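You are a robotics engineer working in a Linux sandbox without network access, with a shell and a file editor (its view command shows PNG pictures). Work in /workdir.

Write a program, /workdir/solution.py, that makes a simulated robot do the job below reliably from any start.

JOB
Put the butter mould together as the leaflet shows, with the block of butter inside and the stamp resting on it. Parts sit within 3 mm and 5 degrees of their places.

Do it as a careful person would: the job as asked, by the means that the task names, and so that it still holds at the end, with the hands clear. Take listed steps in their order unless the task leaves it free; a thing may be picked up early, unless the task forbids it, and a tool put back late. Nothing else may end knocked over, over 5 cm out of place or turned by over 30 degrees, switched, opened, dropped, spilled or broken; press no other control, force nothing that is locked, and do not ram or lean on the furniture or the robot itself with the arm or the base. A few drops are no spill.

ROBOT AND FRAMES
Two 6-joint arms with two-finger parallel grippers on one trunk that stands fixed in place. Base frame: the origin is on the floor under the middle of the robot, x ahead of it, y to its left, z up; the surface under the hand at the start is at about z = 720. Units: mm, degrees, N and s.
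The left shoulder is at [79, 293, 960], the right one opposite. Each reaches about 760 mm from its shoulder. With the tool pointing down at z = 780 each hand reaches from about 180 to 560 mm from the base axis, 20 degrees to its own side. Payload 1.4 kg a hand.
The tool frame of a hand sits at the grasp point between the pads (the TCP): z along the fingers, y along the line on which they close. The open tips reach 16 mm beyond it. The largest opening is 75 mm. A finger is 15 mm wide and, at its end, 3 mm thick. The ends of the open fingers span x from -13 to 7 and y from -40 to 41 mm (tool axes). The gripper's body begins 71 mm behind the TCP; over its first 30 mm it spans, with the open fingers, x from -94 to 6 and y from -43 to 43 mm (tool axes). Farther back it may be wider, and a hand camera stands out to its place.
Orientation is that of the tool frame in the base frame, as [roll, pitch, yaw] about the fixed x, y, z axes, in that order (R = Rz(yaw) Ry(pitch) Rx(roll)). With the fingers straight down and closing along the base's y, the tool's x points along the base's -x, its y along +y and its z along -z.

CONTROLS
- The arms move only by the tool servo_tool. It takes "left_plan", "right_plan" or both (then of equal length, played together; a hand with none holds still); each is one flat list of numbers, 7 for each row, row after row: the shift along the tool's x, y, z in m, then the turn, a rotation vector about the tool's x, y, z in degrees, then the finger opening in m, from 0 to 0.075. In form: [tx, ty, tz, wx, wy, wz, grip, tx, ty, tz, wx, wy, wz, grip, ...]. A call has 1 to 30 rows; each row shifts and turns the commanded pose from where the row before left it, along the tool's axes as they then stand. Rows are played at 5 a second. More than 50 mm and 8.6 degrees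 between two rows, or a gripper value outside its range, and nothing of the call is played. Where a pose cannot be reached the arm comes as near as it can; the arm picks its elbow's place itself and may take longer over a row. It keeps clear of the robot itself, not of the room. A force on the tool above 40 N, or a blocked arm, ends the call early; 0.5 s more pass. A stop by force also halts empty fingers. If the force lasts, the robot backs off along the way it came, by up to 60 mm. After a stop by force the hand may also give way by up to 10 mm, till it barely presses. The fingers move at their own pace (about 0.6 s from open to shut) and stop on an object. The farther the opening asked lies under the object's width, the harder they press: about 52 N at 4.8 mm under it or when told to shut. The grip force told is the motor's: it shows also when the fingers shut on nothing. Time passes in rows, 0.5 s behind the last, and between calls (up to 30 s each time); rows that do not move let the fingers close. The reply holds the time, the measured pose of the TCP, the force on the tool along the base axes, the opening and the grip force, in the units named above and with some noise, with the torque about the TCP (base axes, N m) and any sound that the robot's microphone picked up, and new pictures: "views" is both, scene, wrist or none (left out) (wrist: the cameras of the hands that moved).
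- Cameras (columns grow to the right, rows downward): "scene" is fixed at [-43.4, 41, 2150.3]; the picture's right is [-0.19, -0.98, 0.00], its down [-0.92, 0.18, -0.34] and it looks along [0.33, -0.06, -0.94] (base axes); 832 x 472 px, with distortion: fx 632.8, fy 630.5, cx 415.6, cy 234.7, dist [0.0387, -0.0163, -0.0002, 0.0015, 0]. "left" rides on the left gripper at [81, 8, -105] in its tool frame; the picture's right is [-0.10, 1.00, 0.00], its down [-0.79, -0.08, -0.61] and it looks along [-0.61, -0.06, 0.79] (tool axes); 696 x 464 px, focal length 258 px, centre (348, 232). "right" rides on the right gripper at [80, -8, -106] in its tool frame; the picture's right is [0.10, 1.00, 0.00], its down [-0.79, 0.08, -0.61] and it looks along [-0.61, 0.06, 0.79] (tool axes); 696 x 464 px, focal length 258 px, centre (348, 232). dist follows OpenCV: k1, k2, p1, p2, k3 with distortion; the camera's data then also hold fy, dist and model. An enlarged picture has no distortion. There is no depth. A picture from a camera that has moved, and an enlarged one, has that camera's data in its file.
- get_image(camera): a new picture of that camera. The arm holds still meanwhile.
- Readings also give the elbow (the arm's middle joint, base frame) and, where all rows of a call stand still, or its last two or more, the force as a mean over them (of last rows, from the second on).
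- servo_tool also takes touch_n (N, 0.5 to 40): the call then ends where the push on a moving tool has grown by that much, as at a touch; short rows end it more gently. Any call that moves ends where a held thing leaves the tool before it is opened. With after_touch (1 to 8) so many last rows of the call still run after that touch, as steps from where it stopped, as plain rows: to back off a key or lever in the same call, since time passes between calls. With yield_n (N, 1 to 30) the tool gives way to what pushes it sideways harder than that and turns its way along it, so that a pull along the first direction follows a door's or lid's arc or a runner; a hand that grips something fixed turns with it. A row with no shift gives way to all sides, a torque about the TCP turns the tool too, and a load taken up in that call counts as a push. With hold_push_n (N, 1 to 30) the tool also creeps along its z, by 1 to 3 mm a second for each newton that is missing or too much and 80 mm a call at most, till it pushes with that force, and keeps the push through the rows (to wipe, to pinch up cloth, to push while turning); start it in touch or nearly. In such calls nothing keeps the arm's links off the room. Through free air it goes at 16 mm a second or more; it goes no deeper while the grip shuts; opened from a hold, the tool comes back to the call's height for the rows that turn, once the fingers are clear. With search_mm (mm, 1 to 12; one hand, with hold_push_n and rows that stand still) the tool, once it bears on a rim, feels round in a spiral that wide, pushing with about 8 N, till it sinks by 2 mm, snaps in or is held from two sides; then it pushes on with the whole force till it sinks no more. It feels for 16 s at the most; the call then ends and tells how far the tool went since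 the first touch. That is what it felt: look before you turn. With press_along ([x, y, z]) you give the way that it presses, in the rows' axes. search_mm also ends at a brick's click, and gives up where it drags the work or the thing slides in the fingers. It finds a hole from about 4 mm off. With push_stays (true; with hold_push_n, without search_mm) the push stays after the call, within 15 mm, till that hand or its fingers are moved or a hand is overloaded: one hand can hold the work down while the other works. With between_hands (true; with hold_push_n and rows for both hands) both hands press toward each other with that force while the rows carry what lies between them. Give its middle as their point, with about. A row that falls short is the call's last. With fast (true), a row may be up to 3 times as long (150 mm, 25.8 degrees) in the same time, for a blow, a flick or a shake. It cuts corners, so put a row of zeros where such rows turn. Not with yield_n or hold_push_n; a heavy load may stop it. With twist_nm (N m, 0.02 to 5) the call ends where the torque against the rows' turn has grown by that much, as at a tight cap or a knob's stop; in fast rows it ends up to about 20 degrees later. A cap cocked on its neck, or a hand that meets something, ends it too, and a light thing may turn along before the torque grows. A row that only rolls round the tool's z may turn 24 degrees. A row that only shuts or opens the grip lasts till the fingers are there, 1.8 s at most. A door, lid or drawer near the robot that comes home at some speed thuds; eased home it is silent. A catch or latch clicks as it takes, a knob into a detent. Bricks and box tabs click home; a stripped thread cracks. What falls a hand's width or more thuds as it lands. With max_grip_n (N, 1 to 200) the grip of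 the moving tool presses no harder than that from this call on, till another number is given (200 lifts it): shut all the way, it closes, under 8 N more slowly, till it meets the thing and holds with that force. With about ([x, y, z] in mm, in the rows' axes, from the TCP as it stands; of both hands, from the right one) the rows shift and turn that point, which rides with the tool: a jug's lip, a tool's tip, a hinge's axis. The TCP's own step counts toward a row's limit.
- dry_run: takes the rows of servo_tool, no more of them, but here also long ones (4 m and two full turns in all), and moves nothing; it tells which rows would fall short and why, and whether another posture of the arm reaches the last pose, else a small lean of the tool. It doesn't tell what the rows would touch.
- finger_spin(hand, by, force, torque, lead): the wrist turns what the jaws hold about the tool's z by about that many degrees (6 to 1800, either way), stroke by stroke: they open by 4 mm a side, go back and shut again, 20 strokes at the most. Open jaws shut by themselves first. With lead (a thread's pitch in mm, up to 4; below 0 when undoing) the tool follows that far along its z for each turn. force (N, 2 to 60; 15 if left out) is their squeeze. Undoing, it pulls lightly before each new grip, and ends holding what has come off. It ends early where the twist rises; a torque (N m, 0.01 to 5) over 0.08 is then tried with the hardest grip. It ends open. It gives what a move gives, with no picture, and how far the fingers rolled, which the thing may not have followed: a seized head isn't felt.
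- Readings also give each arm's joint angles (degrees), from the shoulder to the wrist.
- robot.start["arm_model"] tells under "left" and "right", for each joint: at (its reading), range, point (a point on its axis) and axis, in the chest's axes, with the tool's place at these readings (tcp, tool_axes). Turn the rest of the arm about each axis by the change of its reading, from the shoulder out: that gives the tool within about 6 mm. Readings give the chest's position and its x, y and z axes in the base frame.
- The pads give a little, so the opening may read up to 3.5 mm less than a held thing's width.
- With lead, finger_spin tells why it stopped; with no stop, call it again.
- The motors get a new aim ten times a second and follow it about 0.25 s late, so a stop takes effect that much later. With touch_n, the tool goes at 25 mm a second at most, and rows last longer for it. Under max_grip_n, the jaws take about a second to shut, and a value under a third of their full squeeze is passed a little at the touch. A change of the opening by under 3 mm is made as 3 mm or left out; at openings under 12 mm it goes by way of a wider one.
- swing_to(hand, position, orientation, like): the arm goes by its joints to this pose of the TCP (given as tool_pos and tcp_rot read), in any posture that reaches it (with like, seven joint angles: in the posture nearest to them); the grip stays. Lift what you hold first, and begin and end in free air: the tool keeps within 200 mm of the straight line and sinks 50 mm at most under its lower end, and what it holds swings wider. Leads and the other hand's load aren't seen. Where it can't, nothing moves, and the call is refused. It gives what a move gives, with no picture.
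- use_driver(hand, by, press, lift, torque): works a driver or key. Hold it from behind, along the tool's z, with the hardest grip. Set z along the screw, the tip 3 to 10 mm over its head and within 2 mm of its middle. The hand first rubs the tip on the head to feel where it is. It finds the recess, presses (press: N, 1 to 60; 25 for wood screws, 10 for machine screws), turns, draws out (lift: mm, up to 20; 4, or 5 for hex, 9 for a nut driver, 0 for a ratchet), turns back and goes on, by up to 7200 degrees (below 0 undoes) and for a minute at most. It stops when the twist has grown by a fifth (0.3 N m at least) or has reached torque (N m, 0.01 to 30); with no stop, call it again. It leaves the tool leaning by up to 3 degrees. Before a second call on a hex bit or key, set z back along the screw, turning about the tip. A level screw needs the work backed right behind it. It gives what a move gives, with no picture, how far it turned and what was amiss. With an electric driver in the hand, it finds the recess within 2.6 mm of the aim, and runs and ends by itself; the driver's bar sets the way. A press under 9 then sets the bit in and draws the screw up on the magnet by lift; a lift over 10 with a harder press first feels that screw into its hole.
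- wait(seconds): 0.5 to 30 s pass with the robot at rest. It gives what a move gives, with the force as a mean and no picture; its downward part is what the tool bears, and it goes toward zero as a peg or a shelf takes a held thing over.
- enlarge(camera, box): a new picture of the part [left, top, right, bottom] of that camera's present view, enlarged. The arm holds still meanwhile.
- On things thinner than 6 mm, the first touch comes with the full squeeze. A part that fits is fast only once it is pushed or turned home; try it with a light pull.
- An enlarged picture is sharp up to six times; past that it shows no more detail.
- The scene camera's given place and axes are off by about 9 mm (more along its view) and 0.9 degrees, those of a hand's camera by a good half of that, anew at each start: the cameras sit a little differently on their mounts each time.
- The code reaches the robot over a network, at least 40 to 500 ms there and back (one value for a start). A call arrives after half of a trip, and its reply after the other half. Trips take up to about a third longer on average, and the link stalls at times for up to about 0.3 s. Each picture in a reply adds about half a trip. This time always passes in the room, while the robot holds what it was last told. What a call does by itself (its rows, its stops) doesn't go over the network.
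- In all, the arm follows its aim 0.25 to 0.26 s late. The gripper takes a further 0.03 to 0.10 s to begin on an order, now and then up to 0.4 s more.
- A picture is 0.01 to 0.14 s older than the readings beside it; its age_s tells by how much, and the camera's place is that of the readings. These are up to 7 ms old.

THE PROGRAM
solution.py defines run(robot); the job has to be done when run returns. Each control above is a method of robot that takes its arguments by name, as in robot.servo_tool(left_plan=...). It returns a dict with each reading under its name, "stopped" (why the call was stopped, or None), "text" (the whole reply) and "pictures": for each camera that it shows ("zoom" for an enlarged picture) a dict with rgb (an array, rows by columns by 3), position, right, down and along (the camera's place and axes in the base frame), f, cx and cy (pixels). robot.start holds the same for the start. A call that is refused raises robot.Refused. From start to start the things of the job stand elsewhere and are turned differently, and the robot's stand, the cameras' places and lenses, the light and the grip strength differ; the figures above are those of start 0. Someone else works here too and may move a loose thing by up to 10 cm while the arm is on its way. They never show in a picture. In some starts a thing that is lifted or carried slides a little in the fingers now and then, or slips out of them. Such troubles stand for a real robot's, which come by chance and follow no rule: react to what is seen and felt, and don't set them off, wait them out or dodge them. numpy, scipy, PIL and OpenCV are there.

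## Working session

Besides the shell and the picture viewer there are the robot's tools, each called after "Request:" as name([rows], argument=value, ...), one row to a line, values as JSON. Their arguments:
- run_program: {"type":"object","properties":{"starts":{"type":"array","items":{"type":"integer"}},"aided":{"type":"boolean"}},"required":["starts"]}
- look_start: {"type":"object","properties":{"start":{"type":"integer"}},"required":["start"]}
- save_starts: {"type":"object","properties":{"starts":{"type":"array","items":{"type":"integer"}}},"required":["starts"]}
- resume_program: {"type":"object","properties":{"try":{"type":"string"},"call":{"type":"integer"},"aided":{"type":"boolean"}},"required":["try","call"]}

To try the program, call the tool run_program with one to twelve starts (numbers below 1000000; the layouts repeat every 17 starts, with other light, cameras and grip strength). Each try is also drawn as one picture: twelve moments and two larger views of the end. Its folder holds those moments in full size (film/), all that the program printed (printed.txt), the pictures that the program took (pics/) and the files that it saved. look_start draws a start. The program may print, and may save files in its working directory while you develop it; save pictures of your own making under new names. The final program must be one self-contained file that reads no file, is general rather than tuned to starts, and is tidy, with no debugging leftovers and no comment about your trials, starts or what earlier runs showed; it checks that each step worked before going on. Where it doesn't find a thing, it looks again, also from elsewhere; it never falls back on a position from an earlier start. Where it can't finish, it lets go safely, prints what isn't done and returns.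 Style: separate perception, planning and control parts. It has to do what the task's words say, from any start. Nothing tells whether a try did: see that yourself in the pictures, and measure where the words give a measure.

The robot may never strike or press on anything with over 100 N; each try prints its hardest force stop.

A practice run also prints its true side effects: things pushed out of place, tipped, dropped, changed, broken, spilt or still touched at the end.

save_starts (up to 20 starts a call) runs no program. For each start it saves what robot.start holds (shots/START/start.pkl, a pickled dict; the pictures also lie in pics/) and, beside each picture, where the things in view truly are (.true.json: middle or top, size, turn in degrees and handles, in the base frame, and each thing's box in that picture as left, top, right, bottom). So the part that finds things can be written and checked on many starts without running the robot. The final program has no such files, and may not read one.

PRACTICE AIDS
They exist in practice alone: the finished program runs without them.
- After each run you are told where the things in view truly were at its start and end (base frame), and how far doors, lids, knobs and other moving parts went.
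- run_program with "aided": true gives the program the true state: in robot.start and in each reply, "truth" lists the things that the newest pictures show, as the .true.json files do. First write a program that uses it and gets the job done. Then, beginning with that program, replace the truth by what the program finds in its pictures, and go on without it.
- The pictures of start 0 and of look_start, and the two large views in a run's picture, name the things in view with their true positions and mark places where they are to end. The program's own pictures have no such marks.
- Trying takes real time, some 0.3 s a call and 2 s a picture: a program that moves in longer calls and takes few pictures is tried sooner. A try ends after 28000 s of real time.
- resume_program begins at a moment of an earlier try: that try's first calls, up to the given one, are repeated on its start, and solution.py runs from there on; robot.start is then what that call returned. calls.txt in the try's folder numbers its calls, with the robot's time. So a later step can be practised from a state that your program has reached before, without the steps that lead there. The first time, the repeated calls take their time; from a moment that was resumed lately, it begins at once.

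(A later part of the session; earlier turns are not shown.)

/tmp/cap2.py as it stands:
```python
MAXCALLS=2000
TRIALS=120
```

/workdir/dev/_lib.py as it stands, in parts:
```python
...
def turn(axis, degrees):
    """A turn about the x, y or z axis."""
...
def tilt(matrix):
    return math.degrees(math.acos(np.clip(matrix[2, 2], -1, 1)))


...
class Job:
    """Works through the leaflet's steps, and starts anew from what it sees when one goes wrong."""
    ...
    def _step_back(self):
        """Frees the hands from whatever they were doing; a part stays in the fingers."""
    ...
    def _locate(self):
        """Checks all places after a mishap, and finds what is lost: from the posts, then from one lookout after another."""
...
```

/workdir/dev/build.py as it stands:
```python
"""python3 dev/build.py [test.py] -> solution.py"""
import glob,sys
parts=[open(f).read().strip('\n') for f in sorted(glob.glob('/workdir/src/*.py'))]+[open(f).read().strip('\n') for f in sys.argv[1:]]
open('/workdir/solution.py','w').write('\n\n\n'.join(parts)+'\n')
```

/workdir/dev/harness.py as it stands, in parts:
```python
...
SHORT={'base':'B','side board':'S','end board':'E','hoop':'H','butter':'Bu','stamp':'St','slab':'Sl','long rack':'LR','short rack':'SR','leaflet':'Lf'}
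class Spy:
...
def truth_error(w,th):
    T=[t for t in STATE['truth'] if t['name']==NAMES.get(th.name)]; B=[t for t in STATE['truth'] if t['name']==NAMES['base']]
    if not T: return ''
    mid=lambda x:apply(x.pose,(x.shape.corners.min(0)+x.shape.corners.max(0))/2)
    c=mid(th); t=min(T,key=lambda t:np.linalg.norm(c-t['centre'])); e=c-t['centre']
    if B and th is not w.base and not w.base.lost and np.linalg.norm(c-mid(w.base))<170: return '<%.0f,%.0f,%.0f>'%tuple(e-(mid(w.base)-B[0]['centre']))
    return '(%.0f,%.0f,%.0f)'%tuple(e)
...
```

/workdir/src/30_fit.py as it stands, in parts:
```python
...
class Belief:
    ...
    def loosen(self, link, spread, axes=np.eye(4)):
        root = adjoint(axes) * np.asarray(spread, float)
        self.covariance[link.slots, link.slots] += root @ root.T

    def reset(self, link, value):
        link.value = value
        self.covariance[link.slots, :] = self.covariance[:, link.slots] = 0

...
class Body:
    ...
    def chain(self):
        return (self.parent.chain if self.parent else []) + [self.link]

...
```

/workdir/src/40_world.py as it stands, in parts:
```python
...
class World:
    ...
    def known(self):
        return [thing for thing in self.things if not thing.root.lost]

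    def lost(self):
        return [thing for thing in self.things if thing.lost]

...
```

```bash
cd /workdir && cat src/62_plan.py
```

```text
# The ways in which one hand can hold a thing: the tool's pose on it before and after the fingers shut.
Holds = collections.namedtuple("Holds", "taken held width cost")
# A thing's move by one hand to a seat (in the base's frame) or else to a place; unless held, it is shoved. The place is
# on the table, or in the air if the other hand's carry is the sequel.
Carry = collections.namedtuple("Carry", "cost thing side taken held width seat place sequel", defaults=[None] * 8)
NO_WAY = Carry(np.inf)
# A held part's pose, one of its points, and the force with which that is to push; pose and force in the base's frame.
Step = collections.namedtuple("Step", "place point force")


def cost_of(carry):
    return carry.cost


def cheapest(carries):
    return min(carries, key=cost_of, default=NO_WAY)


def dearer(carry, extra):
    return carry._replace(cost=carry.cost + extra)


def penalty(margin, least, ample):
    """Nothing for an ample margin, 4 for the least that will do, and no way below it."""
    return np.where(margin < least, np.inf, 4 * (np.maximum(ample - margin, 0) / (ample - least)) ** 2)


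def reach_cost(linkage, tools, rise):
    """How near its limits an arm is at some poses, and `rise` mm above them."""
    return penalty(np.minimum(*(linkage.margin(linkage.inverse(shift(z=z) @ tools)) for z in (0, rise))), 4, 24)


def is_steep(tools):
    return tools[..., 2, 2] < -0.45


def slide_path(start, end):
    return np.array([between(start, end, fraction) for fraction in np.linspace(0, 1, 7)[1:]])


def hover(tool, share=1.0):
    """The pose from which a hand comes down to a grasp, or one that is a share of the way there."""
    return shift(z=30 * share) @ tool @ shift(z=-45 * share)


def sight_cost(tools):
    """The shoulder beam would hide the work from a camera that is over it."""
    lens = np.minimum(*((each @ shift(*LENS))[..., 0, 3] for each in (tools, hover(tools))))
    return np.clip(0.4 * (SHOULDER_BEAM[1, 0] + 20 - lens), 0, 16)


def set_downs(kind):
    """The poses in which a part can be let go on the table."""
    return [*kind.rests] + [grounded(kind.shape, turn("x", angle)) for angle in (kind.sway, -kind.sway) if angle]


def pushed_places(part, frame, travel):
    """Where a part gets to as the origin of a frame on its side is pushed along x. It swings round that point."""
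    x, y, _ = apply(inverse(frame) @ part.pose, part.shape.middle)
    ease = math.hypot(x, y) / (x * x + y * y + (np.ptp(part.shape.corners, axis=0) ** 2).sum() / 15)
    swing = 2 * np.arctan(math.tan(math.atan2(y, x) / 2) * np.exp(ease * travel)) - math.atan2(y, x)
    return frame @ shift(travel) @ turn("z", np.degrees(swing)) @ inverse(frame) @ part.pose


def release_opening(width):
    return np.minimum(width + 9, FULL_OPENING)


@functools.cache
def seat_costs(kind, index):
    """How cramped the hand is in the mould with each grasp: an array for each pose of one seat."""
    fit = kind.fit
    earlier = [(seat[0], step.shape.solid) for step in STEPS[:STEPS.index(kind)] for seat in step.fit.seats]
    others = [(seat[0], kind.shape.solid) for seat in fit.seats if seat is not fit.seats[index]]
    mould = [(np.eye(4), BASE.shape.solid)] + earlier + others
    return [penalty(clearance(hand_balls(shift(z=fit.drop) @ seat @ kind.grasps.tools[:, 0],
                                         release_opening(kind.grasps.width)), mould), 0.5, 5) for seat in fit.seats[index]]


def entry_steps(fit, seat, signs):
    """The steps by which a part goes into a seat with the given corner first."""
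    outward, steps = np.r_[signs, 1], []
    corner = outward * np.r_[fit.corner, 0]
    for place, (pitch, roll, yaw), push in fit.entry:
        lean = turn("z", yaw) @ turn("y", signs[0] * pitch) @ turn("x", -signs[1] * roll)
        steps.append(Step(seat @ shift(*corner + outward * place) @ lean @ shift(*-corner),
                          corner * (pitch > 0), seat[:3, :3] @ (outward * push)))
    return steps


def lowering_steps(fit, seat, height, last, stuck):
    """The steps that take a part from a height over its seat towards the last height; one that is stuck is rocked."""
    goal = max(height - (4 if stuck else fit.stride), last)
    press = fit.press * (1.5 if stuck else 1 if goal == last else 0.3)
    rows = [(min(height + 10, fit.rim - 4), turn("z", angle), 0) for angle in (3.5, -3.5) if stuck]
    rows += [(goal, turn(axis, angle), press) for axis in "xy" for angle in (2, -2) if stuck] + [(goal, np.eye(4), press)]
    return [Step(shift(z=z) @ seat @ rock, np.zeros(3), (0, 0, -force)) for z, rock, force in rows]


class Planner:
    """Chooses what to carry next, how to hold it and where to put it. It moves nothing."""

    LIFT = 26.0                 # how far a thing is lifted straight up
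    DETOUR = 9.0                # the cost of an extra carry
    RAKE = 12.0                 # how far the fingers are open to shove a part
    HANDY = shift(400)          # the middle of where the hands work best
    MEETING = (400, 0, 910)     # about where they pass a part from one to the other
    HOPELESS = 30.0             # the cost put on a part that has no way into the mould yet

    def __init__(self, world):
        self.world, self.failed, self.homes = world, [], {}

    def _obstacles(self, without):
        return [TABLE_SOLID, TRUNK_SOLID] + self.world.solids(without)

    # Holding

    def discourage(self, carry):
        """Makes grasps like one that has failed less likely to be chosen again."""
        self.failed.append(carry)

    @staticmethod
    def _room_cost(tools, openings, solids):
        """How cramped an open hand is at some poses and over them, and how badly it sees from there."""
        costs = penalty(clearance(hand_balls(tools, openings), solids, 6.0), 1, 6) + sight_cost(tools)
        free = np.isfinite(costs)
        costs[free] += penalty(clearance(hand_balls(hover(tools[free]), openings[free]), solids, 24.0), 10, 24)
        return costs

    def _takes(self, thing, mover=None, place=None, without=()):
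        """The holds of each hand on a thing: where it lies, or with `mover` (itself or its rack) put at a place."""
        grasps, moving = thing.kind.grasps, [mover] + self.world.borne_by(mover) if mover else []
        change = place @ inverse(mover.pose) if mover else np.eye(4)
        solids = self._obstacles(moving + list(without)) + [(change @ one.pose, one.shape.solid) for one in moving]
        choices = grasps.tools[:, :1] if mover is thing else grasps.tools
        tools = change @ thing.pose @ choices
        reach = {side: reach_cost(hand.linkage, tools, self.LIFT) for side, hand in self.world.hands.items()}
        costs = np.add.outer(grasps.cost, ROLL_COSTS[:tools.shape[1]])
        usable = np.nonzero(np.isfinite(np.minimum(*reach.values())))
        costs[usable] += self._room_cost(tools[usable], np.minimum(grasps.width[usable[0]] + thing.kind.play, FULL_OPENING), solids)
        takes = {}
        for side in reach:
            total = costs + reach[side]
            for carry in self.failed:
                if carry.thing is thing and carry.side == side:
                    total += 2 * np.exp(-3 * ((choices - carry.taken)[..., :3, :3] ** 2).sum(axis=(2, 3)))
            takes[side] = Holds(choices[np.arange(len(total)), total.argmin(axis=1)], choices[:, 0], grasps.width, total.min(axis=1))
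        return takes

    def lift(self, part):
        """How far a part has to rise to be clear of whatever it lies in."""
        rises = self.LIFT + np.arange(0, 70, 5)
        balls = placed_balls(shift(z=rises) @ part.pose, part.shape.balls)
        above = clearance(balls, self._obstacles([part]), 6.0)
        return rises[above.argmax()]

    @staticmethod
    def _present_hold(thing):
        hand, tool = thing.parent, inverse(thing.link.value)[None]
        return {hand.name: Holds(tool, tool, np.array([hand.width]), np.zeros(1))}

    def _deliver(self, thing, takes, place, rise, cramped, obstacles, room):
        """The best of some holds for bringing a thing down to a pose from `rise` mm above it."""
        carries = []
        for side, holds in takes.items():
            usable = np.flatnonzero(np.isfinite(holds.cost + cramped) & is_steep(place @ holds.held))
            costs = (holds.cost + cramped)[usable]
            costs = costs + reach_cost(self.world.hands[side].linkage, place @ holds.held[usable], rise)
            order = np.argsort(costs)[:min(12, np.isfinite(costs).sum())]
            balls = hand_balls(place @ holds.held[usable[order]], release_opening(holds.width[usable[order]]))
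            costs = costs[order] + penalty(clearance(balls, obstacles, room[1]), *room)
            carries += [Carry(cost, thing, side, holds.taken[i], holds.held[i], holds.width[i])
                        for cost, i in zip(costs, usable[order])]
        return cheapest(carries)

    # Into the mould

    def _to_mould(self, part, takes, seats, base_place):
        fit = part.kind.fit
        obstacles = self._obstacles([part] + self.world.family(self.world.base))
        return cheapest(self._deliver(part, takes, base_place @ shift(z=fit.drop) @ seat, fit.rim + 6 - fit.drop,
                                      cramped, obstacles, (6.0, 22.0))._replace(seat=seat)
                        for index in seats for seat, cramped in zip(fit.seats[index], seat_costs(part.kind, index)))

    def _straight_in(self, parts):
        """The best first carry of some like parts into the mould, with a thought for the one that then remains."""
        seats, base, options = self.world.open_seats(parts[0].kind), self.world.base.pose, []
        for first in parts:
            takes = self._takes(first)
            later = [(part, self._takes(part, without=[first])) for part in parts if part is not first]
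            for seat in seats:
                carry = self._to_mould(first, takes, [seat], base)
                rest = sum(min(self._to_mould(*pair, set(seats) - {seat}, base).cost, self.HOPELESS) for pair in later)
                options.append((carry.cost + 0.9 * rest, carry))
        return min(options, key=lambda option: option[0])[1]

    def entries(self, part, seat):
        """The ways into a seat for a part as it is held: pairs of a cost and the steps; the best first."""
        hand, fit, grip, ways = part.parent, part.kind.fit, inverse(part.link.value), []
        for signs in itertools.product((1, -1), repeat=2):
            steps = entry_steps(fit, seat, signs)
            tools = self.world.base.pose @ np.array([step.place for step in steps] + [shift(z=fit.drop) @ seat]) @ grip
            room = clearance(hand_balls(tools, hand.width), self._obstacles([part])).min()
            margin = hand.linkage.margin(hand.linkage.inverse(tools)).min()
            lever = np.linalg.norm((steps[0].point - grip[:3, 3])[:2])
            ways.append((penalty(margin, -3, 20) + penalty(room, -3, 4) + lever / 60, steps))
        return sorted((way for way in ways if np.isfinite(way[0])), key=lambda way: way[0])

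    def release_height(self, part, seat):
        """How far above its seat a held part has to be let go, for the fingers to have room to open."""
        heights = part.kind.fit.drop * np.linspace(0.8, 1.4, 25)
        tools = self.world.base.pose @ shift(z=heights) @ seat @ inverse(part.link.value)
        return heights[clearance(hand_balls(tools, release_opening(part.parent.width)), self._obstacles([part]), 2.5).argmax()]

    # From hand to hand

    def _meeting_cost(self, carry):
        """How cramped two arms are, among things and with each other, as a part passes from one to the other."""
        part, sequel, obstacles = carry.thing, carry.sequel, self._obstacles([carry.thing])
        giver, taker = (self.world.hands[one.side].linkage for one in (carry, sequel))
        giving, taking, opening = carry.place @ carry.held, carry.place @ sequel.taken, sequel.width + part.kind.play
        apart = clearance(arm_balls(taker, taker.inverse(np.array([taking, hover(taking)])), opening),
                          arm_solids(giver, giver.inverse(giving), FULL_OPENING))
        offered = np.vstack([hand_balls(giving, FULL_OPENING), placed_balls(carry.place, part.shape.balls)])
        return (penalty(apart.min(), 30, 55) + penalty(clearance(offered, obstacles), 25, 50)
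                + self._room_cost(taking[None], opening[None], obstacles + [(carry.place, part.shape.solid)])[0])

    def _hand_overs(self, part, side, holds, count=40000):
        """Carries by one hand to poses in the air, from where the other takes a part on into the mould."""
        world, seats, grasps = self.world, self.world.open_seats(part.kind), part.kind.grasps
        seconds = Holds(grasps.tools[:, 0], grasps.tools[:, 0], grasps.width, grasps.cost)
        sequels = [self._to_mould(part, {other(side): seconds._replace(cost=only_one)}, seats, world.base.pose)
                   for only_one in np.where(np.eye(len(grasps.cost)), grasps.cost, np.inf)]
        places = pose(Rotation.random(count, world.rng).as_matrix(), world.rng.normal(self.MEETING, (50, 80, 30), (count, 3)))
        costs, picks = np.zeros(count), []
        for name, each in ((side, holds), (other(side), seconds._replace(cost=np.array(list(map(cost_of, sequels)))))):
            picks.append(world.rng.choice(np.argsort(each.cost)[:np.clip(np.isfinite(each.cost).sum(), 1, 60)], count))
            costs += each.cost[picks[-1]] + reach_cost(world.hands[name].linkage, places @ each.held[picks[-1]], self.LIFT)
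        for best in np.argsort(costs)[:min(300, np.isfinite(costs).sum())]:
            first, second = picks[0][best], picks[1][best]
            carry = Carry(costs[best], part, side, holds.taken[first], holds.held[first], holds.width[first],
                          place=places[best], sequel=sequels[second])
            yield dearer(carry, self._meeting_cost(carry))

    def _hand_over(self, part, takes):
        """The best carry from hand to hand. Only a side board is long enough; on its end it would stand less safely."""
        if part.kind is not SIDE_BOARD:
            return NO_WAY
        return dearer(cheapest(carry for pair in takes.items() for carry in self._hand_overs(part, *pair)), -self.DETOUR / 2)

    # Onto the table

    def _on_table(self, thing, places, share=0.8):
        """Which of some places keep a share of a thing, about its middle, on the known part of the table."""
        edges = ConvexHull(self.world.ground[:, :2]).equations
        core = share * thing.shape.corners + (1 - share) * thing.shape.middle
        return in_batches(lambda batch: (apply(batch, core)[..., :2] @ edges[:, :2].T < -edges[:, 2]).all(axis=(1, 2)), places)

    def _free_places(self, thing, places):
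        """Those of some places where a thing, with what stands in it, has room on the table."""
        members = [(np.eye(4), thing.shape)] + [(one.link.value, one.shape) for one in self.world.borne_by(thing)]
        balls = np.vstack([placed_balls(place, shape.balls) for place, shape in members])
        solids, places = self.world.solids([thing] + self.world.borne_by(thing)), places[self._on_table(thing, places)]
        if thing.kind.fit:
            return places[in_batches(lambda batch: clearance(placed_balls(batch, balls), solids, 25.0), places) > 20][:500]
        least = min(8, clearance(placed_balls(thing.pose, balls), solids) - 2)
        places = places[clearance(placed_balls(places, balls), solids, 15.0) > least + 4][:400]
        paths = (slide_path(thing.pose, place) for place in places)
        return [path[-1] for path in paths if clearance(placed_balls(path, balls), solids, 10.0).min() > least]

    def _places_round(self, place, spread, count=1500):
        x, y, yaw = self.world.rng.normal(size=(3, count)) * np.c_[list(spread)]
        return shift(place[0, 3] + x, place[1, 3] + y, TABLE) @ turn("z", heading(place) + yaw)

    def _resting_places(self, rests):
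        places = self._places_round(self.HANDY, (110, 200, 180), 6000)
        return places @ np.array(rests)[self.world.rng.integers(-len(rests), len(rests), len(places)).clip(0)]

    def _to_table(self, thing, takes, place):
        obstacles = self._obstacles([thing] + self.world.borne_by(thing))
        carry = self._deliver(thing, takes, place, self.LIFT, 0.0, obstacles, (1.0, 8.0))
        effort = offset(place, thing.pose) @ ((1 / 300, 0) if thing.kind.fit else (1 / 50, 1 / 30))
        return dearer(carry._replace(place=place), effort)

    def _slide(self, thing, outlook, home=None):
        """The best slide of a thing along the table, given the cost of what would follow from each place."""
        places = self._places_round(thing.pose, (65, 65, 25)) if home is None else self._places_round(home, (12, 12, 5), 80)
        takes, best = self._takes(thing), NO_WAY
        for carry in sorted((self._to_table(thing, takes, place) for place in self._free_places(thing, places)), key=cost_of):
            if carry.cost < best.cost:
                best = cheapest([best, dearer(carry, outlook(carry.place))])
        return best

    def _outlooks(self, part, places):
        """What a part's way into the mould would cost from each of some places, by way of the others if need be."""
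        def options(place):
            takes = self._takes(part, part, place)
            direct = self._to_mould(part, takes, self.world.open_seats(part.kind), self.world.base.pose)
            holding = [holds.cost for holds in takes.values()]
            return direct.cost, holding, np.where(is_steep(place @ part.kind.grasps.tools[:, 0]), holding, np.inf)

        costs, taking, leaving = map(np.array, zip(*map(options, places)))
        for _ in range(3):
            in_hand = self.DETOUR + (leaving + costs[:, None, None]).min(axis=0)
            costs = np.minimum(costs, (taking + in_hand).min(axis=(1, 2)))
        return np.minimum(costs, 3 * self.HOPELESS)

    def _regrasp(self, part, takes, rests):
        """A carry to a place on the table from which a part can be taken anew."""
        places = self._free_places(part, self._resting_places(rests))
        if not len(places) or not any(np.isfinite(holds.cost).any() for holds in takes.values()):
            return NO_WAY
        return cheapest(dearer(self._to_table(part, takes, place), outlook)
                        for place, outlook in zip(places, self._outlooks(part, places)))

    # Shoving

    def _pokes(self, part, hand, count=10000):
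        """Random poses of a hand just off a part's sides: frames on the part with x along the push, the poses, their costs."""
        rng, (points, normals) = self.world.rng, part.shape.surface(count, self.world.rng)
        inward = -normals @ part.pose[:3, :3].T
        points, inward = (each[np.abs(inward[:, 2]) < 0.7][:count // 5] for each in (apply(part.pose, points), inward))
        slant, back, lean, sway, twist = rng.uniform((-30, 10, -30, -25, -120), (30, 30, 70, 25, 120), (len(points), 5)).T
        frames = shift(*points.T) @ turn("z", bearing(inward) + slant)
        tools = (turn("z", bearing(points - hand.linkage.root)) @ turn("x", sway) @ turn("y", -lean) @ turn("z", twist)
                 @ DOWN @ shift(*-TIP))
        tools[:, :3, 3] += (frames @ shift(-back))[:, :3, 3]
        balls = hand_balls(tools, self.RAKE)[:, :len(FINGER_BALLS)]
        tools[:, 2, 3] += points[:, 2] - 6 - (balls[..., 2] - balls[..., 3]).min(axis=1)
        costs = reach_cost(hand.linkage, tools, self.LIFT) + (lean / 45) ** 2
        near = np.flatnonzero(np.isfinite(costs))[:count // 20]
        costs = costs[near] + self._room_cost(tools[near], np.full(len(near), self.RAKE), self._obstacles([]))
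        return frames[near], tools[near], costs

    def _shoves(self, part, hand, count=1200):
        """Pushes of random length by one hand: the carries, and where the part would come to rest. A rack may go along."""
        racks = [one for one in self.world.known() if one.root.kind in RACKS and one is not part]
        fixed, yielding = self.world.solids([part] + racks) + [TRUNK_SOLID], [one.solid for one in racks]
        pokes = [poke for _ in range(10) for poke in zip(*self._pokes(part, hand)) if np.isfinite(poke[2])]
        for frame, tool, cost in (8 * pokes)[:count]:
            travel = np.linspace(0, self.world.rng.uniform(45, 170), 8)
            moves, places = frame @ shift(travel) @ inverse(frame), pushed_places(part, frame, np.maximum(travel - 15, 0))
            swing, rest = offset(places[-1], places[0])[1], lying_pose(part.kind, places[-1])
            if swing > 50 or not self._on_table(part, rest[None], 0.3)[0]:
                continue
            gaps, rack_gaps = (clearance(placed_balls(places, part.shape.balls), solids, 2.0) for solids in (fixed, yielding))
            cost += (penalty(clearance(hand_balls(moves @ tool, self.RAKE), fixed + yielding, 8.0).min(), 1, 8)
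                     + reach_cost(hand.linkage, moves[-1] @ tool, self.LIFT) + 2 * penalty(gaps.min() - gaps[0], -7, 0)
                     + travel[-1] * (1 + 3 * np.mean(np.minimum.accumulate(rack_gaps) < rack_gaps[0] - 4)) / 100
                     + swing / 40 + self._awkwardness(part, rest))
            yield Carry(cost, part, hand.name, inverse(part.pose) @ tool, width=self.RAKE, place=moves[-1] @ part.pose), rest

    def _shove(self, part):
        """A push with the fingertips that brings a part which no hand can take to where one can."""
        options = [option for hand in self.world.hands.values() for option in self._shoves(part, hand)]
        return cheapest(dearer(carry, min(self.DETOUR, *(holds.cost.min() / 2 for holds in self._takes(part, part, rest).values())))
                        for carry, rest in sorted(options, key=lambda option: option[0].cost)[:200])

    def _awkwardness(self, part, place):
        """How hemmed in and how far off a part would lie at a place."""
        room = clearance(placed_balls(place, part.shape.balls), self.world.solids([part]), 20.0)
        return (20 - max(room, -4)) / 5 + np.linalg.norm(apply(place, part.shape.middle)[:2] - self.HANDY[:2, 3]) / 25

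    # What comes next

    def _base_slide(self):
        """A slide of the empty base to where the hands can work on it much better, if there is one."""
        base, parts = self.world.base, [part for kind in STEPS for part in self.world.all(kind)]
        takes = {part: {side: holds._replace(cost=np.minimum(holds.cost, self.DETOUR + 4 + part.kind.grasps.cost))
                        for side, holds in self._takes(part).items()} for part in parts}

        def outlook(place):
            return sum(min(self.HOPELESS, *(self._to_mould(part, takes[part], [seat], place).cost for part in self.world.all(kind)))
                       for kind in STEPS for seat in range(len(kind.fit.seats)))

        as_it_is = outlook(base.pose)
        slide = self._slide(base, outlook) if as_it_is > 2 * self.DETOUR else NO_WAY
        return slide if slide.cost + self.DETOUR < as_it_is else None

    def _after_sliding(self, part, place):
        """What a part's carry into the mould would cost with its rack at a place."""
        seats = self.world.open_seats(part.kind)
        return self._to_mould(part, self._takes(part, part.root, place), seats, self.world.base.pose).cost

    def _towards_mould(self, parts):
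        """A carry into the mould; where that is hard, a slide of the part's rack, a change of hold or a shove."""
        direct, detours = self._straight_in(parts), []
        if direct.cost < self.DETOUR + 2:
            return direct
        for part in parts:
            takes = self._takes(part)
            detours += [self._regrasp(part, takes, set_downs(part.kind)), self._hand_over(part, takes)]
            if part.root.kind in RACKS:
                detours.append(self._slide(part.root, functools.partial(self._after_sliding, part)))
        detour = cheapest(detours)
        if not np.isfinite(min(direct.cost, detour.cost)):
            detour = cheapest(map(self._shove, parts))
        if direct.cost <= detour.cost + self.DETOUR / 2:
            return direct
        for thing in self.world.known_near(detour.thing) if detour.held is None else [detour.thing]:
            if thing.kind in RACKS:
                self.homes.setdefault(thing, thing.pose)
        return detour

    def _homeward(self):
        """A slide that puts a rack back where it stood, if one is off its place."""
        for rack, home in self.homes.items():
            if (offset(rack.pose, home) > (30, 18)).any():
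                return self._slide(rack, lambda place: offset(place, home) @ (1 / 3, 1 / 2), home)
        return None

    def next_carry(self):
        """The next carry towards the finished job; None when nothing is left to do."""
        parts = self.world.loose_parts()
        if not parts:
            return self._homeward()
        slide = None if self.world.borne_by(self.world.base) else self._base_slide()
        return slide or self._towards_mould([part for part in parts if part.kind is parts[0].kind])

    def onward(self, part, may_seat):
        """Where to take a part that is still in a hand: to a seat if it may and can go there, else to the table."""
        may_seat = may_seat and part.kind is self.world.loose_parts()[0].kind
        seats = [seat for index in self.world.open_seats(part.kind) for seat in part.kind.fit.seats[index]]
        ways = [Carry(cost, part, part.parent.name, seat=seat) for seat in seats for cost, _ in self.entries(part, seat)]
        if ways and may_seat:
            return cheapest(ways)
        hold = self._present_hold(part)
        askew = self._regrasp(part, hold, [grounded(part.shape, DOWN @ part.link.value)])
        return cheapest([self._regrasp(part, hold, set_downs(part.kind)), dearer(askew, 4 * self.HOPELESS),
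                         self._hand_over(part, hold) if may_seat else NO_WAY])
```

```bash
cd /workdir && cat > dev/t_first.py <<'E'
def run(robot):
    job=Job(Spy(robot)); w=job.world
    if globals().get('INJECT'):
        link=w.cameras['scene'].chain[0]; r=np.random.default_rng(int(robot.start['pictures']['scene']['rgb'].sum())); a=r.uniform(0,6.3)
        w.belief.reset(link,link.value@turn('x',INJECT*np.cos(a))@turn('y',INJECT*np.sin(a))); w.belief.loosen(link,(6,6,8,.25,.25,.3)); print('injected dir %.0f'%np.degrees(a))
    job._step_back()
    try: job._locate()
    except Mishap as e: print('FAILED',e)
    print('calls',CALLS[0],'lost',[t.name for t in w.lost()],' '.join(SHORT[t.name]+truth_error(w,t)+('' if tilt(t.pose)<12 else 'TILT') for t in w.known() if t.parent is None))
E
printf 'MAXCALLS=900\nINJECT=2.3\n' > /tmp/cap2.py; python3 dev/build.py dev/harness.py dev/t_first.py /tmp/cap2.py
```

```text
(no output)
```

Request:
run_program(starts=[10,1060,1061,1062,1063,1064,1065,1066,1067,1068,1069,1070], aided=true)

```text
start 10: the program ran to its end; ended at 92 s after 32 calls; force stops 0; side effects: none; picture: runs/063_start10/film.png
truly, at the start (base frame, mm): butter mould base middle [456.0, 2.0, 731.0], turned -119.0 degrees; grooved side board middle [535.0, 302.0, 763.0], turned -85.0 degrees; dark end board middle [351.0, 225.0, 758.0], turned -82.0 degrees; grooved side board middle [455.0, 296.0, 763.0], turned -85.0 degrees; dark end board middle [343.0, 284.0, 758.0], turned -82.0 degrees; mould hoop middle [490.0, -351.0, 728.0], turned 87.0 degrees; block of cold butter middle [346.0, -190.0, 753.0], turned 8.0 degrees; butter stamp middle [300.0, -522.0, 749.0], turned -165.0 degrees; butter slab middle [337.0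, -236.0, 725.0], turned -89.0 degrees; short board rack middle [347.0, 255.0, 732.0], turned 8.0 degrees; long board rack middle [495.0, 299.0, 732.0], turned -85.0 degrees
truly, at the end (base frame, mm): butter mould base middle [456.0, 2.0, 731.0], turned -119.0 degrees; grooved side board middle [535.0, 302.0, 763.0], turned -85.0 degrees; dark end board middle [351.0, 225.0, 758.0], turned -82.0 degrees; grooved side board middle [455.0, 296.0, 763.0], turned -85.0 degrees; dark end board middle [343.0, 284.0, 758.0], turned -82.0 degrees; mould hoop middle [490.0, -351.0, 728.0], turned 87.0 degrees; block of cold butter middle [346.0, -190.0, 753.0], turned 8.0 degrees; butter stamp middle [300.0, -522.0, 749.0], turned -165.0 degrees; butter slab middle [337.0, -236.0, 725.0], turned -89.0 degrees; short board rack middle [347.0, 255.0, 732.0], turned 8.0 degrees; long board rack middle [495.0, 299.0, 732.0], turned -85.0 degrees
injected dir 325
calls 32 lost [] B(-15,-9,0) LR(-12,-14,-1) SR(-15,-9,0) H(-12,-2,0) LfTILT Bu(-13,-2,0) St(-18,-2,10) Sl(387,-0,-0)

start 1060: the program ran to its end; ended at 16 s after 19 calls; force stops 0; side effects: none; picture: runs/063_start1060/film.png
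truly, at the start (base frame, mm): butter mould base middle [443.0, 58.0, 731.0], turned 149.0 degrees; grooved side board middle [688.0, 313.0, 763.0], turned -77.0 degrees; dark end board middle [322.0, 254.0, 758.0], turned -93.0 degrees; grooved side board middle [610.0, 295.0, 763.0], turned -77.0 degrees; dark end board middle [325.0, 314.0, 758.0], turned -93.0 degrees; mould hoop middle [344.0, -379.0, 728.0], turned -69.0 degrees; block of cold butter middle [590.0, -128.0, 743.0], turned 140.0 degrees; butter stamp middle [550.0, -258.0, 749.0], turned 62.0 degrees; short board rack middle [323.0, 284.0, 732.0], turned -3.0 degrees; butter slab middle [349.0, -198.0, 725.0], turned -93.0 degrees; long board rack middle [649.0, 304.0, 732.0], turned -77.0 degrees
truly, at the end (base frame, mm): butter mould base middle [443.0, 58.0, 731.0], turned 149.0 degrees; grooved side board middle [688.0, 313.0, 763.0], turned -77.0 degrees; dark end board middle [322.0, 254.0, 758.0], turned -93.0 degrees; grooved side board middle [610.0, 295.0, 763.0], turned -77.0 degrees; dark end board middle [325.0, 314.0, 758.0], turned -93.0 degrees; mould hoop middle [344.0, -379.0, 728.0], turned -69.0 degrees; block of cold butter middle [590.0, -128.0, 743.0], turned 140.0 degrees; butter stamp middle [550.0, -258.0, 749.0], turned 62.0 degrees; short board rack middle [323.0, 284.0, 732.0], turned -3.0 degrees; butter slab middle [349.0, -198.0, 725.0], turned -93.0 degrees; long board rack middle [649.0, 304.0, 732.0], turned -77.0 degrees
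injected dir 190
calls 19 lost [] B(-4,-1,-0) LR(-4,-0,-0) SR(-4,-0,0) H(-3,-2,-0) LfTILT Bu(-3,-1,-1) St(-2,-1,0) Sl(-3,-2,-0)

start 1061: the program ran to its end; ended at 24 s after 20 calls; force stops 0; side effects: none; picture: runs/063_start1061/film.png
truly, at the start (base frame, mm): butter mould base middle [468.0, 63.0, 731.0], turned -171.0 degrees; grooved side board middle [651.0, 295.0, 763.0], turned -89.0 degrees; dark end board middle [477.0, 329.0, 758.0], turned -79.0 degrees; grooved side board middle [571.0, 294.0, 763.0], turned -89.0 degrees; dark end board middle [466.0, 388.0, 758.0], turned -79.0 degrees; mould hoop middle [585.0, -289.0, 728.0], turned 155.0 degrees; block of cold butter middle [531.0, -152.0, 743.0], turned -11.0 degrees; butter stamp middle [366.0, -318.0, 749.0], turned -63.0 degrees; butter slab middle [381.0, -160.0, 725.0], turned -89.0 degrees; short board rack middle [471.0, 358.0, 732.0], turned 11.0 degrees
truly, at the end (base frame, mm): butter mould base middle [468.0, 63.0, 731.0], turned -171.0 degrees; grooved side board middle [651.0, 295.0, 763.0], turned -89.0 degrees; dark end board middle [477.0, 329.0, 758.0], turned -79.0 degrees; grooved side board middle [571.0, 294.0, 763.0], turned -89.0 degrees; dark end board middle [466.0, 388.0, 758.0], turned -79.0 degrees; mould hoop middle [585.0, -289.0, 728.0], turned 155.0 degrees; block of cold butter middle [531.0, -152.0, 743.0], turned -11.0 degrees; butter stamp middle [366.0, -318.0, 749.0], turned -63.0 degrees; short board rack middle [471.0, 358.0, 732.0], turned 11.0 degrees; butter slab middle [381.0, -160.0, 725.0], turned -89.0 degrees; long board rack middle [611.0, 294.0, 732.0], turned -89.0 degrees
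injected dir 178
calls 20 lost ['leaflet'] B(-2,6,-0) LR(-6,9,0) SR(-8,7,-0) H(3,8,-0) Bu(3,6,-2) St(5,3,0) Sl(1,2,-0)

start 1062: the program ran to its end; ended at 38 s after 21 calls; force stops 0; side effects: none; picture: runs/063_start1062/film.png
truly, at the start (base frame, mm): butter mould base middle [520.0, -124.0, 731.0], turned -4.0 degrees; grooved side board middle [676.0, 82.0, 763.0], turned -95.0 degrees; dark end board middle [442.0, 158.0, 758.0], turned -121.0 degrees; grooved side board middle [596.0, 89.0, 763.0], turned -95.0 degrees; dark end board middle [473.0, 210.0, 758.0], turned -121.0 degrees; mould hoop middle [586.0, -418.0, 728.0], turned 45.0 degrees; block of cold butter middle [340.0, -141.0, 743.0], turned -116.0 degrees; butter stamp middle [350.0, -525.0, 749.0], turned -88.0 degrees; short board rack middle [458.0, 184.0, 732.0], turned -31.0 degrees; butter slab middle [378.0, -327.0, 725.0], turned -94.0 degrees; long board rack middle [636.0, 86.0, 732.0], turned -95.0 degrees
truly, at the end (base frame, mm): butter mould base middle [520.0, -124.0, 731.0], turned -4.0 degrees; grooved side board middle [676.0, 82.0, 763.0], turned -95.0 degrees; dark end board middle [442.0, 158.0, 758.0], turned -121.0 degrees; grooved side board middle [596.0, 89.0, 763.0], turned -95.0 degrees; dark end board middle [473.0, 210.0, 758.0], turned -121.0 degrees; mould hoop middle [586.0, -418.0, 728.0], turned 45.0 degrees; block of cold butter middle [340.0, -141.0, 743.0], turned -116.0 degrees; butter stamp middle [350.0, -525.0, 749.0], turned -88.0 degrees; butter slab middle [378.0, -327.0, 725.0], turned -94.0 degrees; short board rack middle [458.0, 184.0, 732.0], turned -31.0 degrees
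injected dir 218
calls 21 lost [] B(-7,5,0) LR(-7,5,0) SR(-8,5,-0) H(-11,-6,-0) LfTILT Bu(-6,4,1) St(-4,1,1) Sl(-5,4,-0)

start 1063: the program ran to its end; ended at 64 s after 37 calls; force stops 0; side effects: none; picture: runs/063_start1063/film.png
truly, at the start (base frame, mm): butter mould base middle [534.0, -118.0, 731.0], turned -110.0 degrees; grooved side board middle [551.0, 132.0, 763.0], turned -101.0 degrees; dark end board middle [332.0, 141.0, 758.0], turned -76.0 degrees; grooved side board middle [472.0, 147.0, 763.0], turned -101.0 degrees; dark end board middle [318.0, 199.0, 758.0], turned -76.0 degrees; mould hoop middle [548.0, -475.0, 728.0], turned 31.0 degrees; block of cold butter middle [298.0, -286.0, 749.0], turned -85.0 degrees; butter stamp middle [364.0, -500.0, 749.0], turned 52.0 degrees; butter slab middle [368.0, -358.0, 725.0], turned -94.0 degrees; short board rack middle [325.0, 170.0, 732.0], turned 14.0 degrees; long board rack middle [511.0, 140.0, 732.0], turned -101.0 degrees; butter mould leaflet middle [786.0, -114.0, 853.0], turned -82.0 degrees
truly, at the end (base frame, mm): butter mould base middle [534.0, -118.0, 731.0], turned -110.0 degrees; grooved side board middle [551.0, 132.0, 763.0], turned -101.0 degrees; dark end board middle [332.0, 141.0, 758.0], turned -76.0 degrees; grooved side board middle [472.0, 147.0, 763.0], turned -101.0 degrees; dark end board middle [318.0, 199.0, 758.0], turned -76.0 degrees; mould hoop middle [548.0, -475.0, 728.0], turned 31.0 degrees; block of cold butter middle [298.0, -286.0, 749.0], turned -85.0 degrees; butter stamp middle [364.0, -500.0, 749.0], turned 52.0 degrees; butter slab middle [368.0, -358.0, 725.0], turned -94.0 degrees; short board rack middle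 [325.0, 170.0, 732.0], turned 14.0 degrees; long board rack middle [511.0, 140.0, 732.0], turned -101.0 degrees
injected dir 200
calls 37 lost [] B(6,1,-1) LR(1,0,1) SR(-1,-0,-0) H(12,0,-0) LfTILT Bu(7,-3,1)TILT St(11,-2,1) Sl(9,-2,-0)

start 1064: the program ran to its end; ended at 45 s after 25 calls; force stops 0; side effects: none; picture: runs/063_start1064/film.png
truly, at the start (base frame, mm): butter mould base middle [456.0, 2.0, 731.0], turned -119.0 degrees; grooved side board middle [535.0, 302.0, 763.0], turned -85.0 degrees; dark end board middle [351.0, 225.0, 758.0], turned -82.0 degrees; grooved side board middle [455.0, 296.0, 763.0], turned -85.0 degrees; dark end board middle [343.0, 285.0, 758.0], turned -82.0 degrees; mould hoop middle [490.0, -351.0, 728.0], turned 87.0 degrees; block of cold butter middle [346.0, -190.0, 753.0], turned 8.0 degrees; butter stamp middle [300.0, -522.0, 749.0], turned -165.0 degrees; butter slab middle [337.0, -236.0, 725.0], turned -89.0 degrees; short board rack middle [347.0, 255.0, 732.0], turned 8.0 degrees; long board rack middle [495.0, 299.0, 732.0], turned -85.0 degrees
truly, at the end (base frame, mm): butter mould base middle [456.0, 2.0, 731.0], turned -119.0 degrees; grooved side board middle [535.0, 302.0, 763.0], turned -85.0 degrees; dark end board middle [351.0, 225.0, 758.0], turned -82.0 degrees; grooved side board middle [455.0, 296.0, 763.0], turned -85.0 degrees; dark end board middle [343.0, 285.0, 758.0], turned -82.0 degrees; mould hoop middle [490.0, -351.0, 728.0], turned 87.0 degrees; block of cold butter middle [346.0, -190.0, 753.0], turned 8.0 degrees; butter stamp middle [300.0, -522.0, 749.0], turned -165.0 degrees; short board rack middle [347.0, 255.0, 732.0], turned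 8.0 degrees; butter slab middle [337.0, -236.0, 725.0], turned -89.0 degrees; long board rack middle [495.0, 299.0, 732.0], turned -85.0 degrees
injected dir 343
calls 25 lost [] B(3,28,1) LR(-5,19,0) SR(-16,6,-0) H(-8,7,-0) LfTILT Bu(-11,6,-0) St(-0,7,0) Sl(1,13,-0)

start 1065: the program ran to its end; ended at 19 s after 19 calls; force stops 0; side effects: none; picture: runs/063_start1065/film.png
truly, at the start (base frame, mm): butter mould base middle [530.0, -119.0, 731.0], turned -121.0 degrees; grooved side board middle [691.0, 196.0, 763.0], turned -68.0 degrees; dark end board middle [497.0, 142.0, 758.0], turned -91.0 degrees; grooved side board middle [617.0, 165.0, 763.0], turned -68.0 degrees; dark end board middle [498.0, 202.0, 758.0], turned -91.0 degrees; mould hoop middle [605.0, -445.0, 728.0], turned -83.0 degrees; block of cold butter middle [359.0, -274.0, 743.0], turned 88.0 degrees; butter stamp middle [475.0, -516.0, 749.0], turned -91.0 degrees; butter slab middle [444.0, -338.0, 725.0], turned -92.0 degrees; short board rack middle [498.0, 172.0, 732.0], turned -1.0 degrees
truly, at the end (base frame, mm): butter mould base middle [530.0, -119.0, 731.0], turned -121.0 degrees; grooved side board middle [691.0, 196.0, 763.0], turned -68.0 degrees; dark end board middle [497.0, 142.0, 758.0], turned -91.0 degrees; grooved side board middle [617.0, 165.0, 763.0], turned -68.0 degrees; dark end board middle [498.0, 202.0, 758.0], turned -91.0 degrees; mould hoop middle [605.0, -445.0, 728.0], turned -83.0 degrees; block of cold butter middle [359.0, -274.0, 743.0], turned 88.0 degrees; butter stamp middle [475.0, -516.0, 749.0], turned -91.0 degrees; butter slab middle [444.0, -338.0, 725.0], turned -92.0 degrees; short board rack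 middle [498.0, 172.0, 732.0], turned -1.0 degrees
injected dir 48
calls 19 lost [] B(1,-3,0) LR SR(4,-3,0) H(-3,-5,0) LfTILT Bu(-2,-1,-0) St(-4,-5,0) Sl(-2,-3,-0)

start 1066: the program ran to its end; ended at 21 s after 21 calls; force stops 0; side effects: none; picture: runs/063_start1066/film.png
truly, at the start (base frame, mm): butter mould base middle [511.0, -216.0, 731.0], turned 89.0 degrees; grooved side board middle [538.0, 210.0, 763.0], turned -101.0 degrees; dark end board middle [317.0, 173.0, 758.0], turned -58.0 degrees; grooved side board middle [460.0, 226.0, 763.0], turned -101.0 degrees; dark end board middle [285.0, 224.0, 758.0], turned -58.0 degrees; mould hoop middle [502.0, -475.0, 728.0], turned 33.0 degrees; block of cold butter middle [261.0, -68.0, 743.0], turned -81.0 degrees; butter stamp middle [286.0, -512.0, 749.0], turned -78.0 degrees; butter slab middle [283.0, -234.0, 725.0], turned -96.0 degrees; short board rack middle [301.0, 198.0, 732.0], turned 32.0 degrees; long board rack middle [499.0, 218.0, 732.0], turned -101.0 degrees; butter mould leaflet middle [738.0, -27.0, 853.0], turned -94.0 degrees
truly, at the end (base frame, mm): butter mould base middle [511.0, -216.0, 731.0], turned 89.0 degrees; grooved side board middle [538.0, 210.0, 763.0], turned -101.0 degrees; dark end board middle [317.0, 173.0, 758.0], turned -58.0 degrees; grooved side board middle [460.0, 226.0, 763.0], turned -101.0 degrees; dark end board middle [285.0, 224.0, 758.0], turned -58.0 degrees; mould hoop middle [502.0, -475.0, 728.0], turned 33.0 degrees; block of cold butter middle [261.0, -68.0, 743.0], turned -81.0 degrees; butter stamp middle [286.0, -512.0, 749.0], turned -78.0 degrees; butter slab middle [283.0, -234.0, 725.0], turned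 -96.0 degrees; short board rack middle [301.0, 198.0, 732.0], turned 32.0 degrees; long board rack middle [499.0, 218.0, 732.0], turned -101.0 degrees
injected dir 64
calls 21 lost [] B(-1,-4,-0) LR(3,-4,0) SR(2,-3,0) H(-2,-5,0) LfTILT Bu(1,-0,1) St(-3,-4,0) Sl(-0,-2,-0)

start 1067: the program ran to its end; ended at 30 s after 22 calls; force stops 0; side effects: none; picture: runs/063_start1067/film.png
truly, at the start (base frame, mm): butter mould base middle [529.0, -204.0, 731.0], turned -48.0 degrees; grooved side board middle [761.0, -21.0, 763.0], turned -162.0 degrees; dark end board middle [549.0, 64.0, 758.0], turned -148.0 degrees; grooved side board middle [736.0, 55.0, 763.0], turned -162.0 degrees; dark end board middle [600.0, 96.0, 758.0], turned -148.0 degrees; mould hoop middle [352.0, -561.0, 728.0], turned -72.0 degrees; block of cold butter middle [297.0, -120.0, 743.0], turned 67.0 degrees; butter stamp middle [392.0, -395.0, 749.0], turned -153.0 degrees; butter slab middle [271.0, -273.0, 725.0], turned -130.0 degrees; short board rack middle [575.0, 80.0, 732.0], turned -58.0 degrees
truly, at the end (base frame, mm): butter mould base middle [529.0, -204.0, 731.0], turned -48.0 degrees; grooved side board middle [761.0, -21.0, 763.0], turned -162.0 degrees; dark end board middle [549.0, 64.0, 758.0], turned -148.0 degrees; grooved side board middle [736.0, 55.0, 763.0], turned -162.0 degrees; dark end board middle [600.0, 96.0, 758.0], turned -148.0 degrees; mould hoop middle [352.0, -561.0, 728.0], turned -72.0 degrees; block of cold butter middle [297.0, -120.0, 743.0], turned 67.0 degrees; butter stamp middle [392.0, -395.0, 749.0], turned -153.0 degrees; butter slab middle [271.0, -273.0, 725.0], turned -130.0 degrees
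injected dir 112
calls 22 lost [] B(-8,-4,0) LR SR(-4,-5,-0) H(-12,-4,0) LfTILT Bu(-7,-2,-0) St(-9,-3,0) Sl(-9,-2,-0)

start 1068: the program ran to its end; ended at 39 s after 26 calls; force stops 0; side effects: none; picture: runs/063_start1068/film.png
truly, at the start (base frame, mm): butter mould base middle [575.0, -62.0, 731.0], turned 54.0 degrees; grooved side board middle [592.0, 186.0, 763.0], turned -110.0 degrees; dark end board middle [395.0, 101.0, 758.0], turned -79.0 degrees; grooved side board middle [517.0, 214.0, 763.0], turned -110.0 degrees; dark end board middle [384.0, 160.0, 758.0], turned -79.0 degrees; mould hoop middle [594.0, -323.0, 728.0], turned 179.0 degrees; block of cold butter middle [392.0, -40.0, 743.0], turned 65.0 degrees; butter stamp middle [503.0, -532.0, 749.0], turned 71.0 degrees; short board rack middle [389.0, 131.0, 732.0], turned 11.0 degrees; butter slab middle [400.0, -303.0, 725.0], turned -91.0 degrees; long board rack middle [555.0, 200.0, 732.0], turned -110.0 degrees
truly, at the end (base frame, mm): butter mould base middle [575.0, -62.0, 731.0], turned 54.0 degrees; grooved side board middle [592.0, 186.0, 763.0], turned -110.0 degrees; dark end board middle [395.0, 101.0, 758.0], turned -79.0 degrees; grooved side board middle [517.0, 214.0, 763.0], turned -110.0 degrees; dark end board middle [384.0, 160.0, 758.0], turned -79.0 degrees; mould hoop middle [594.0, -323.0, 728.0], turned 179.0 degrees; block of cold butter middle [392.0, -40.0, 743.0], turned 65.0 degrees; butter stamp middle [503.0, -532.0, 749.0], turned 71.0 degrees; butter slab middle [400.0, -303.0, 725.0], turned -91.0 degrees; short board rack middle [389.0, 131.0, 732.0], turned 11.0 degrees; long board rack middle [555.0, 200.0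, 732.0], turned -110.0 degrees
injected dir 224
calls 26 lost [] B(-4,17,-0) LR(-8,18,-0) SR(-8,15,0) H(-2,14,0) LfTILT Bu(-6,11,2) St(2,12,-0) Sl(-1,11,-0)

start 1069: the program ran to its end; ended at 33 s after 24 calls; force stops 0; side effects: none; picture: runs/063_start1069/film.png
truly, at the start (base frame, mm): butter mould base middle [498.0, -53.0, 731.0], turned 150.0 degrees; grooved side board middle [554.0, 213.0, 763.0], turned -85.0 degrees; dark end board middle [392.0, 172.0, 758.0], turned -62.0 degrees; grooved side board middle [474.0, 207.0, 763.0], turned -85.0 degrees; dark end board middle [363.0, 225.0, 758.0], turned -62.0 degrees; mould hoop middle [614.0, -381.0, 728.0], turned -151.0 degrees; block of cold butter middle [439.0, -275.0, 750.0], turned 71.0 degrees; butter stamp middle [432.0, -431.0, 749.0], turned -18.0 degrees; short board rack middle [377.0, 198.0, 732.0], turned 28.0 degrees; butter slab middle [370.0, -298.0, 725.0], turned -86.0 degrees; long board rack middle [514.0, 210.0, 732.0], turned -85.0 degrees
truly, at the end (base frame, mm): butter mould base middle [498.0, -53.0, 731.0], turned 150.0 degrees; grooved side board middle [554.0, 213.0, 763.0], turned -85.0 degrees; dark end board middle [392.0, 172.0, 758.0], turned -62.0 degrees; grooved side board middle [474.0, 207.0, 763.0], turned -85.0 degrees; dark end board middle [363.0, 225.0, 758.0], turned -62.0 degrees; mould hoop middle [614.0, -381.0, 728.0], turned -151.0 degrees; block of cold butter middle [439.0, -275.0, 750.0], turned 71.0 degrees; butter stamp middle [432.0, -431.0, 749.0], turned -18.0 degrees; butter slab middle [370.0, -298.0, 725.0], turned -86.0 degrees; short board rack middle [377.0, 198.0, 732.0], turned 28.0 degrees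; long board rack middle [514.0, 210.0, 732.0], turned -85.0 degrees
injected dir 263
calls 24 lost [] B(-3,3,0) LR(-5,5,-0) SR(-5,3,0) H(1,5,-0) LfTILT Bu(2,3,-1) St(1,1,0) Sl(0,2,-0)

start 1070: the program ran to its end; ended at 31 s after 20 calls; force stops 0; side effects: none; picture: runs/063_start1070/film.png
truly, at the start (base frame, mm): butter mould base middle [493.0, -63.0, 731.0], turned -30.0 degrees; grooved side board middle [589.0, 154.0, 763.0], turned -111.0 degrees; dark end board middle [410.0, 160.0, 758.0], turned -74.0 degrees; grooved side board middle [514.0, 183.0, 763.0], turned -111.0 degrees; dark end board middle [394.0, 218.0, 758.0], turned -74.0 degrees; mould hoop middle [674.0, -479.0, 728.0], turned -130.0 degrees; block of cold butter middle [475.0, -350.0, 750.0], turned -94.0 degrees; butter stamp middle [346.0, -473.0, 749.0], turned 97.0 degrees; short board rack middle [402.0, 189.0, 732.0], turned 16.0 degrees; butter slab middle [407.0, -323.0, 725.0], turned -83.0 degrees; long board rack middle [551.0, 168.0, 732.0], turned -111.0 degrees
truly, at the end (base frame, mm): butter mould base middle [493.0, -63.0, 731.0], turned -30.0 degrees; grooved side board middle [589.0, 154.0, 763.0], turned -111.0 degrees; dark end board middle [410.0, 160.0, 758.0], turned -74.0 degrees; grooved side board middle [514.0, 183.0, 763.0], turned -111.0 degrees; dark end board middle [394.0, 218.0, 758.0], turned -74.0 degrees; mould hoop middle [674.0, -479.0, 728.0], turned -130.0 degrees; block of cold butter middle [475.0, -350.0, 750.0], turned -94.0 degrees; butter stamp middle [346.0, -473.0, 749.0], turned 97.0 degrees; butter slab middle [407.0, -323.0, 725.0], turned -83.0 degrees; short board rack middle [402.0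, 189.0, 732.0], turned 16.0 degrees; long board rack middle [551.0, 168.0, 732.0], turned -111.0 degrees
injected dir 13
calls 20 lost [] B(4,-1,0) LR(6,-0,0) SR(5,0,-0) H(2,-2,-0) LfTILT Bu(3,-0,-0)TILT St(2,-0,0) Sl(3,-0,-0)
```

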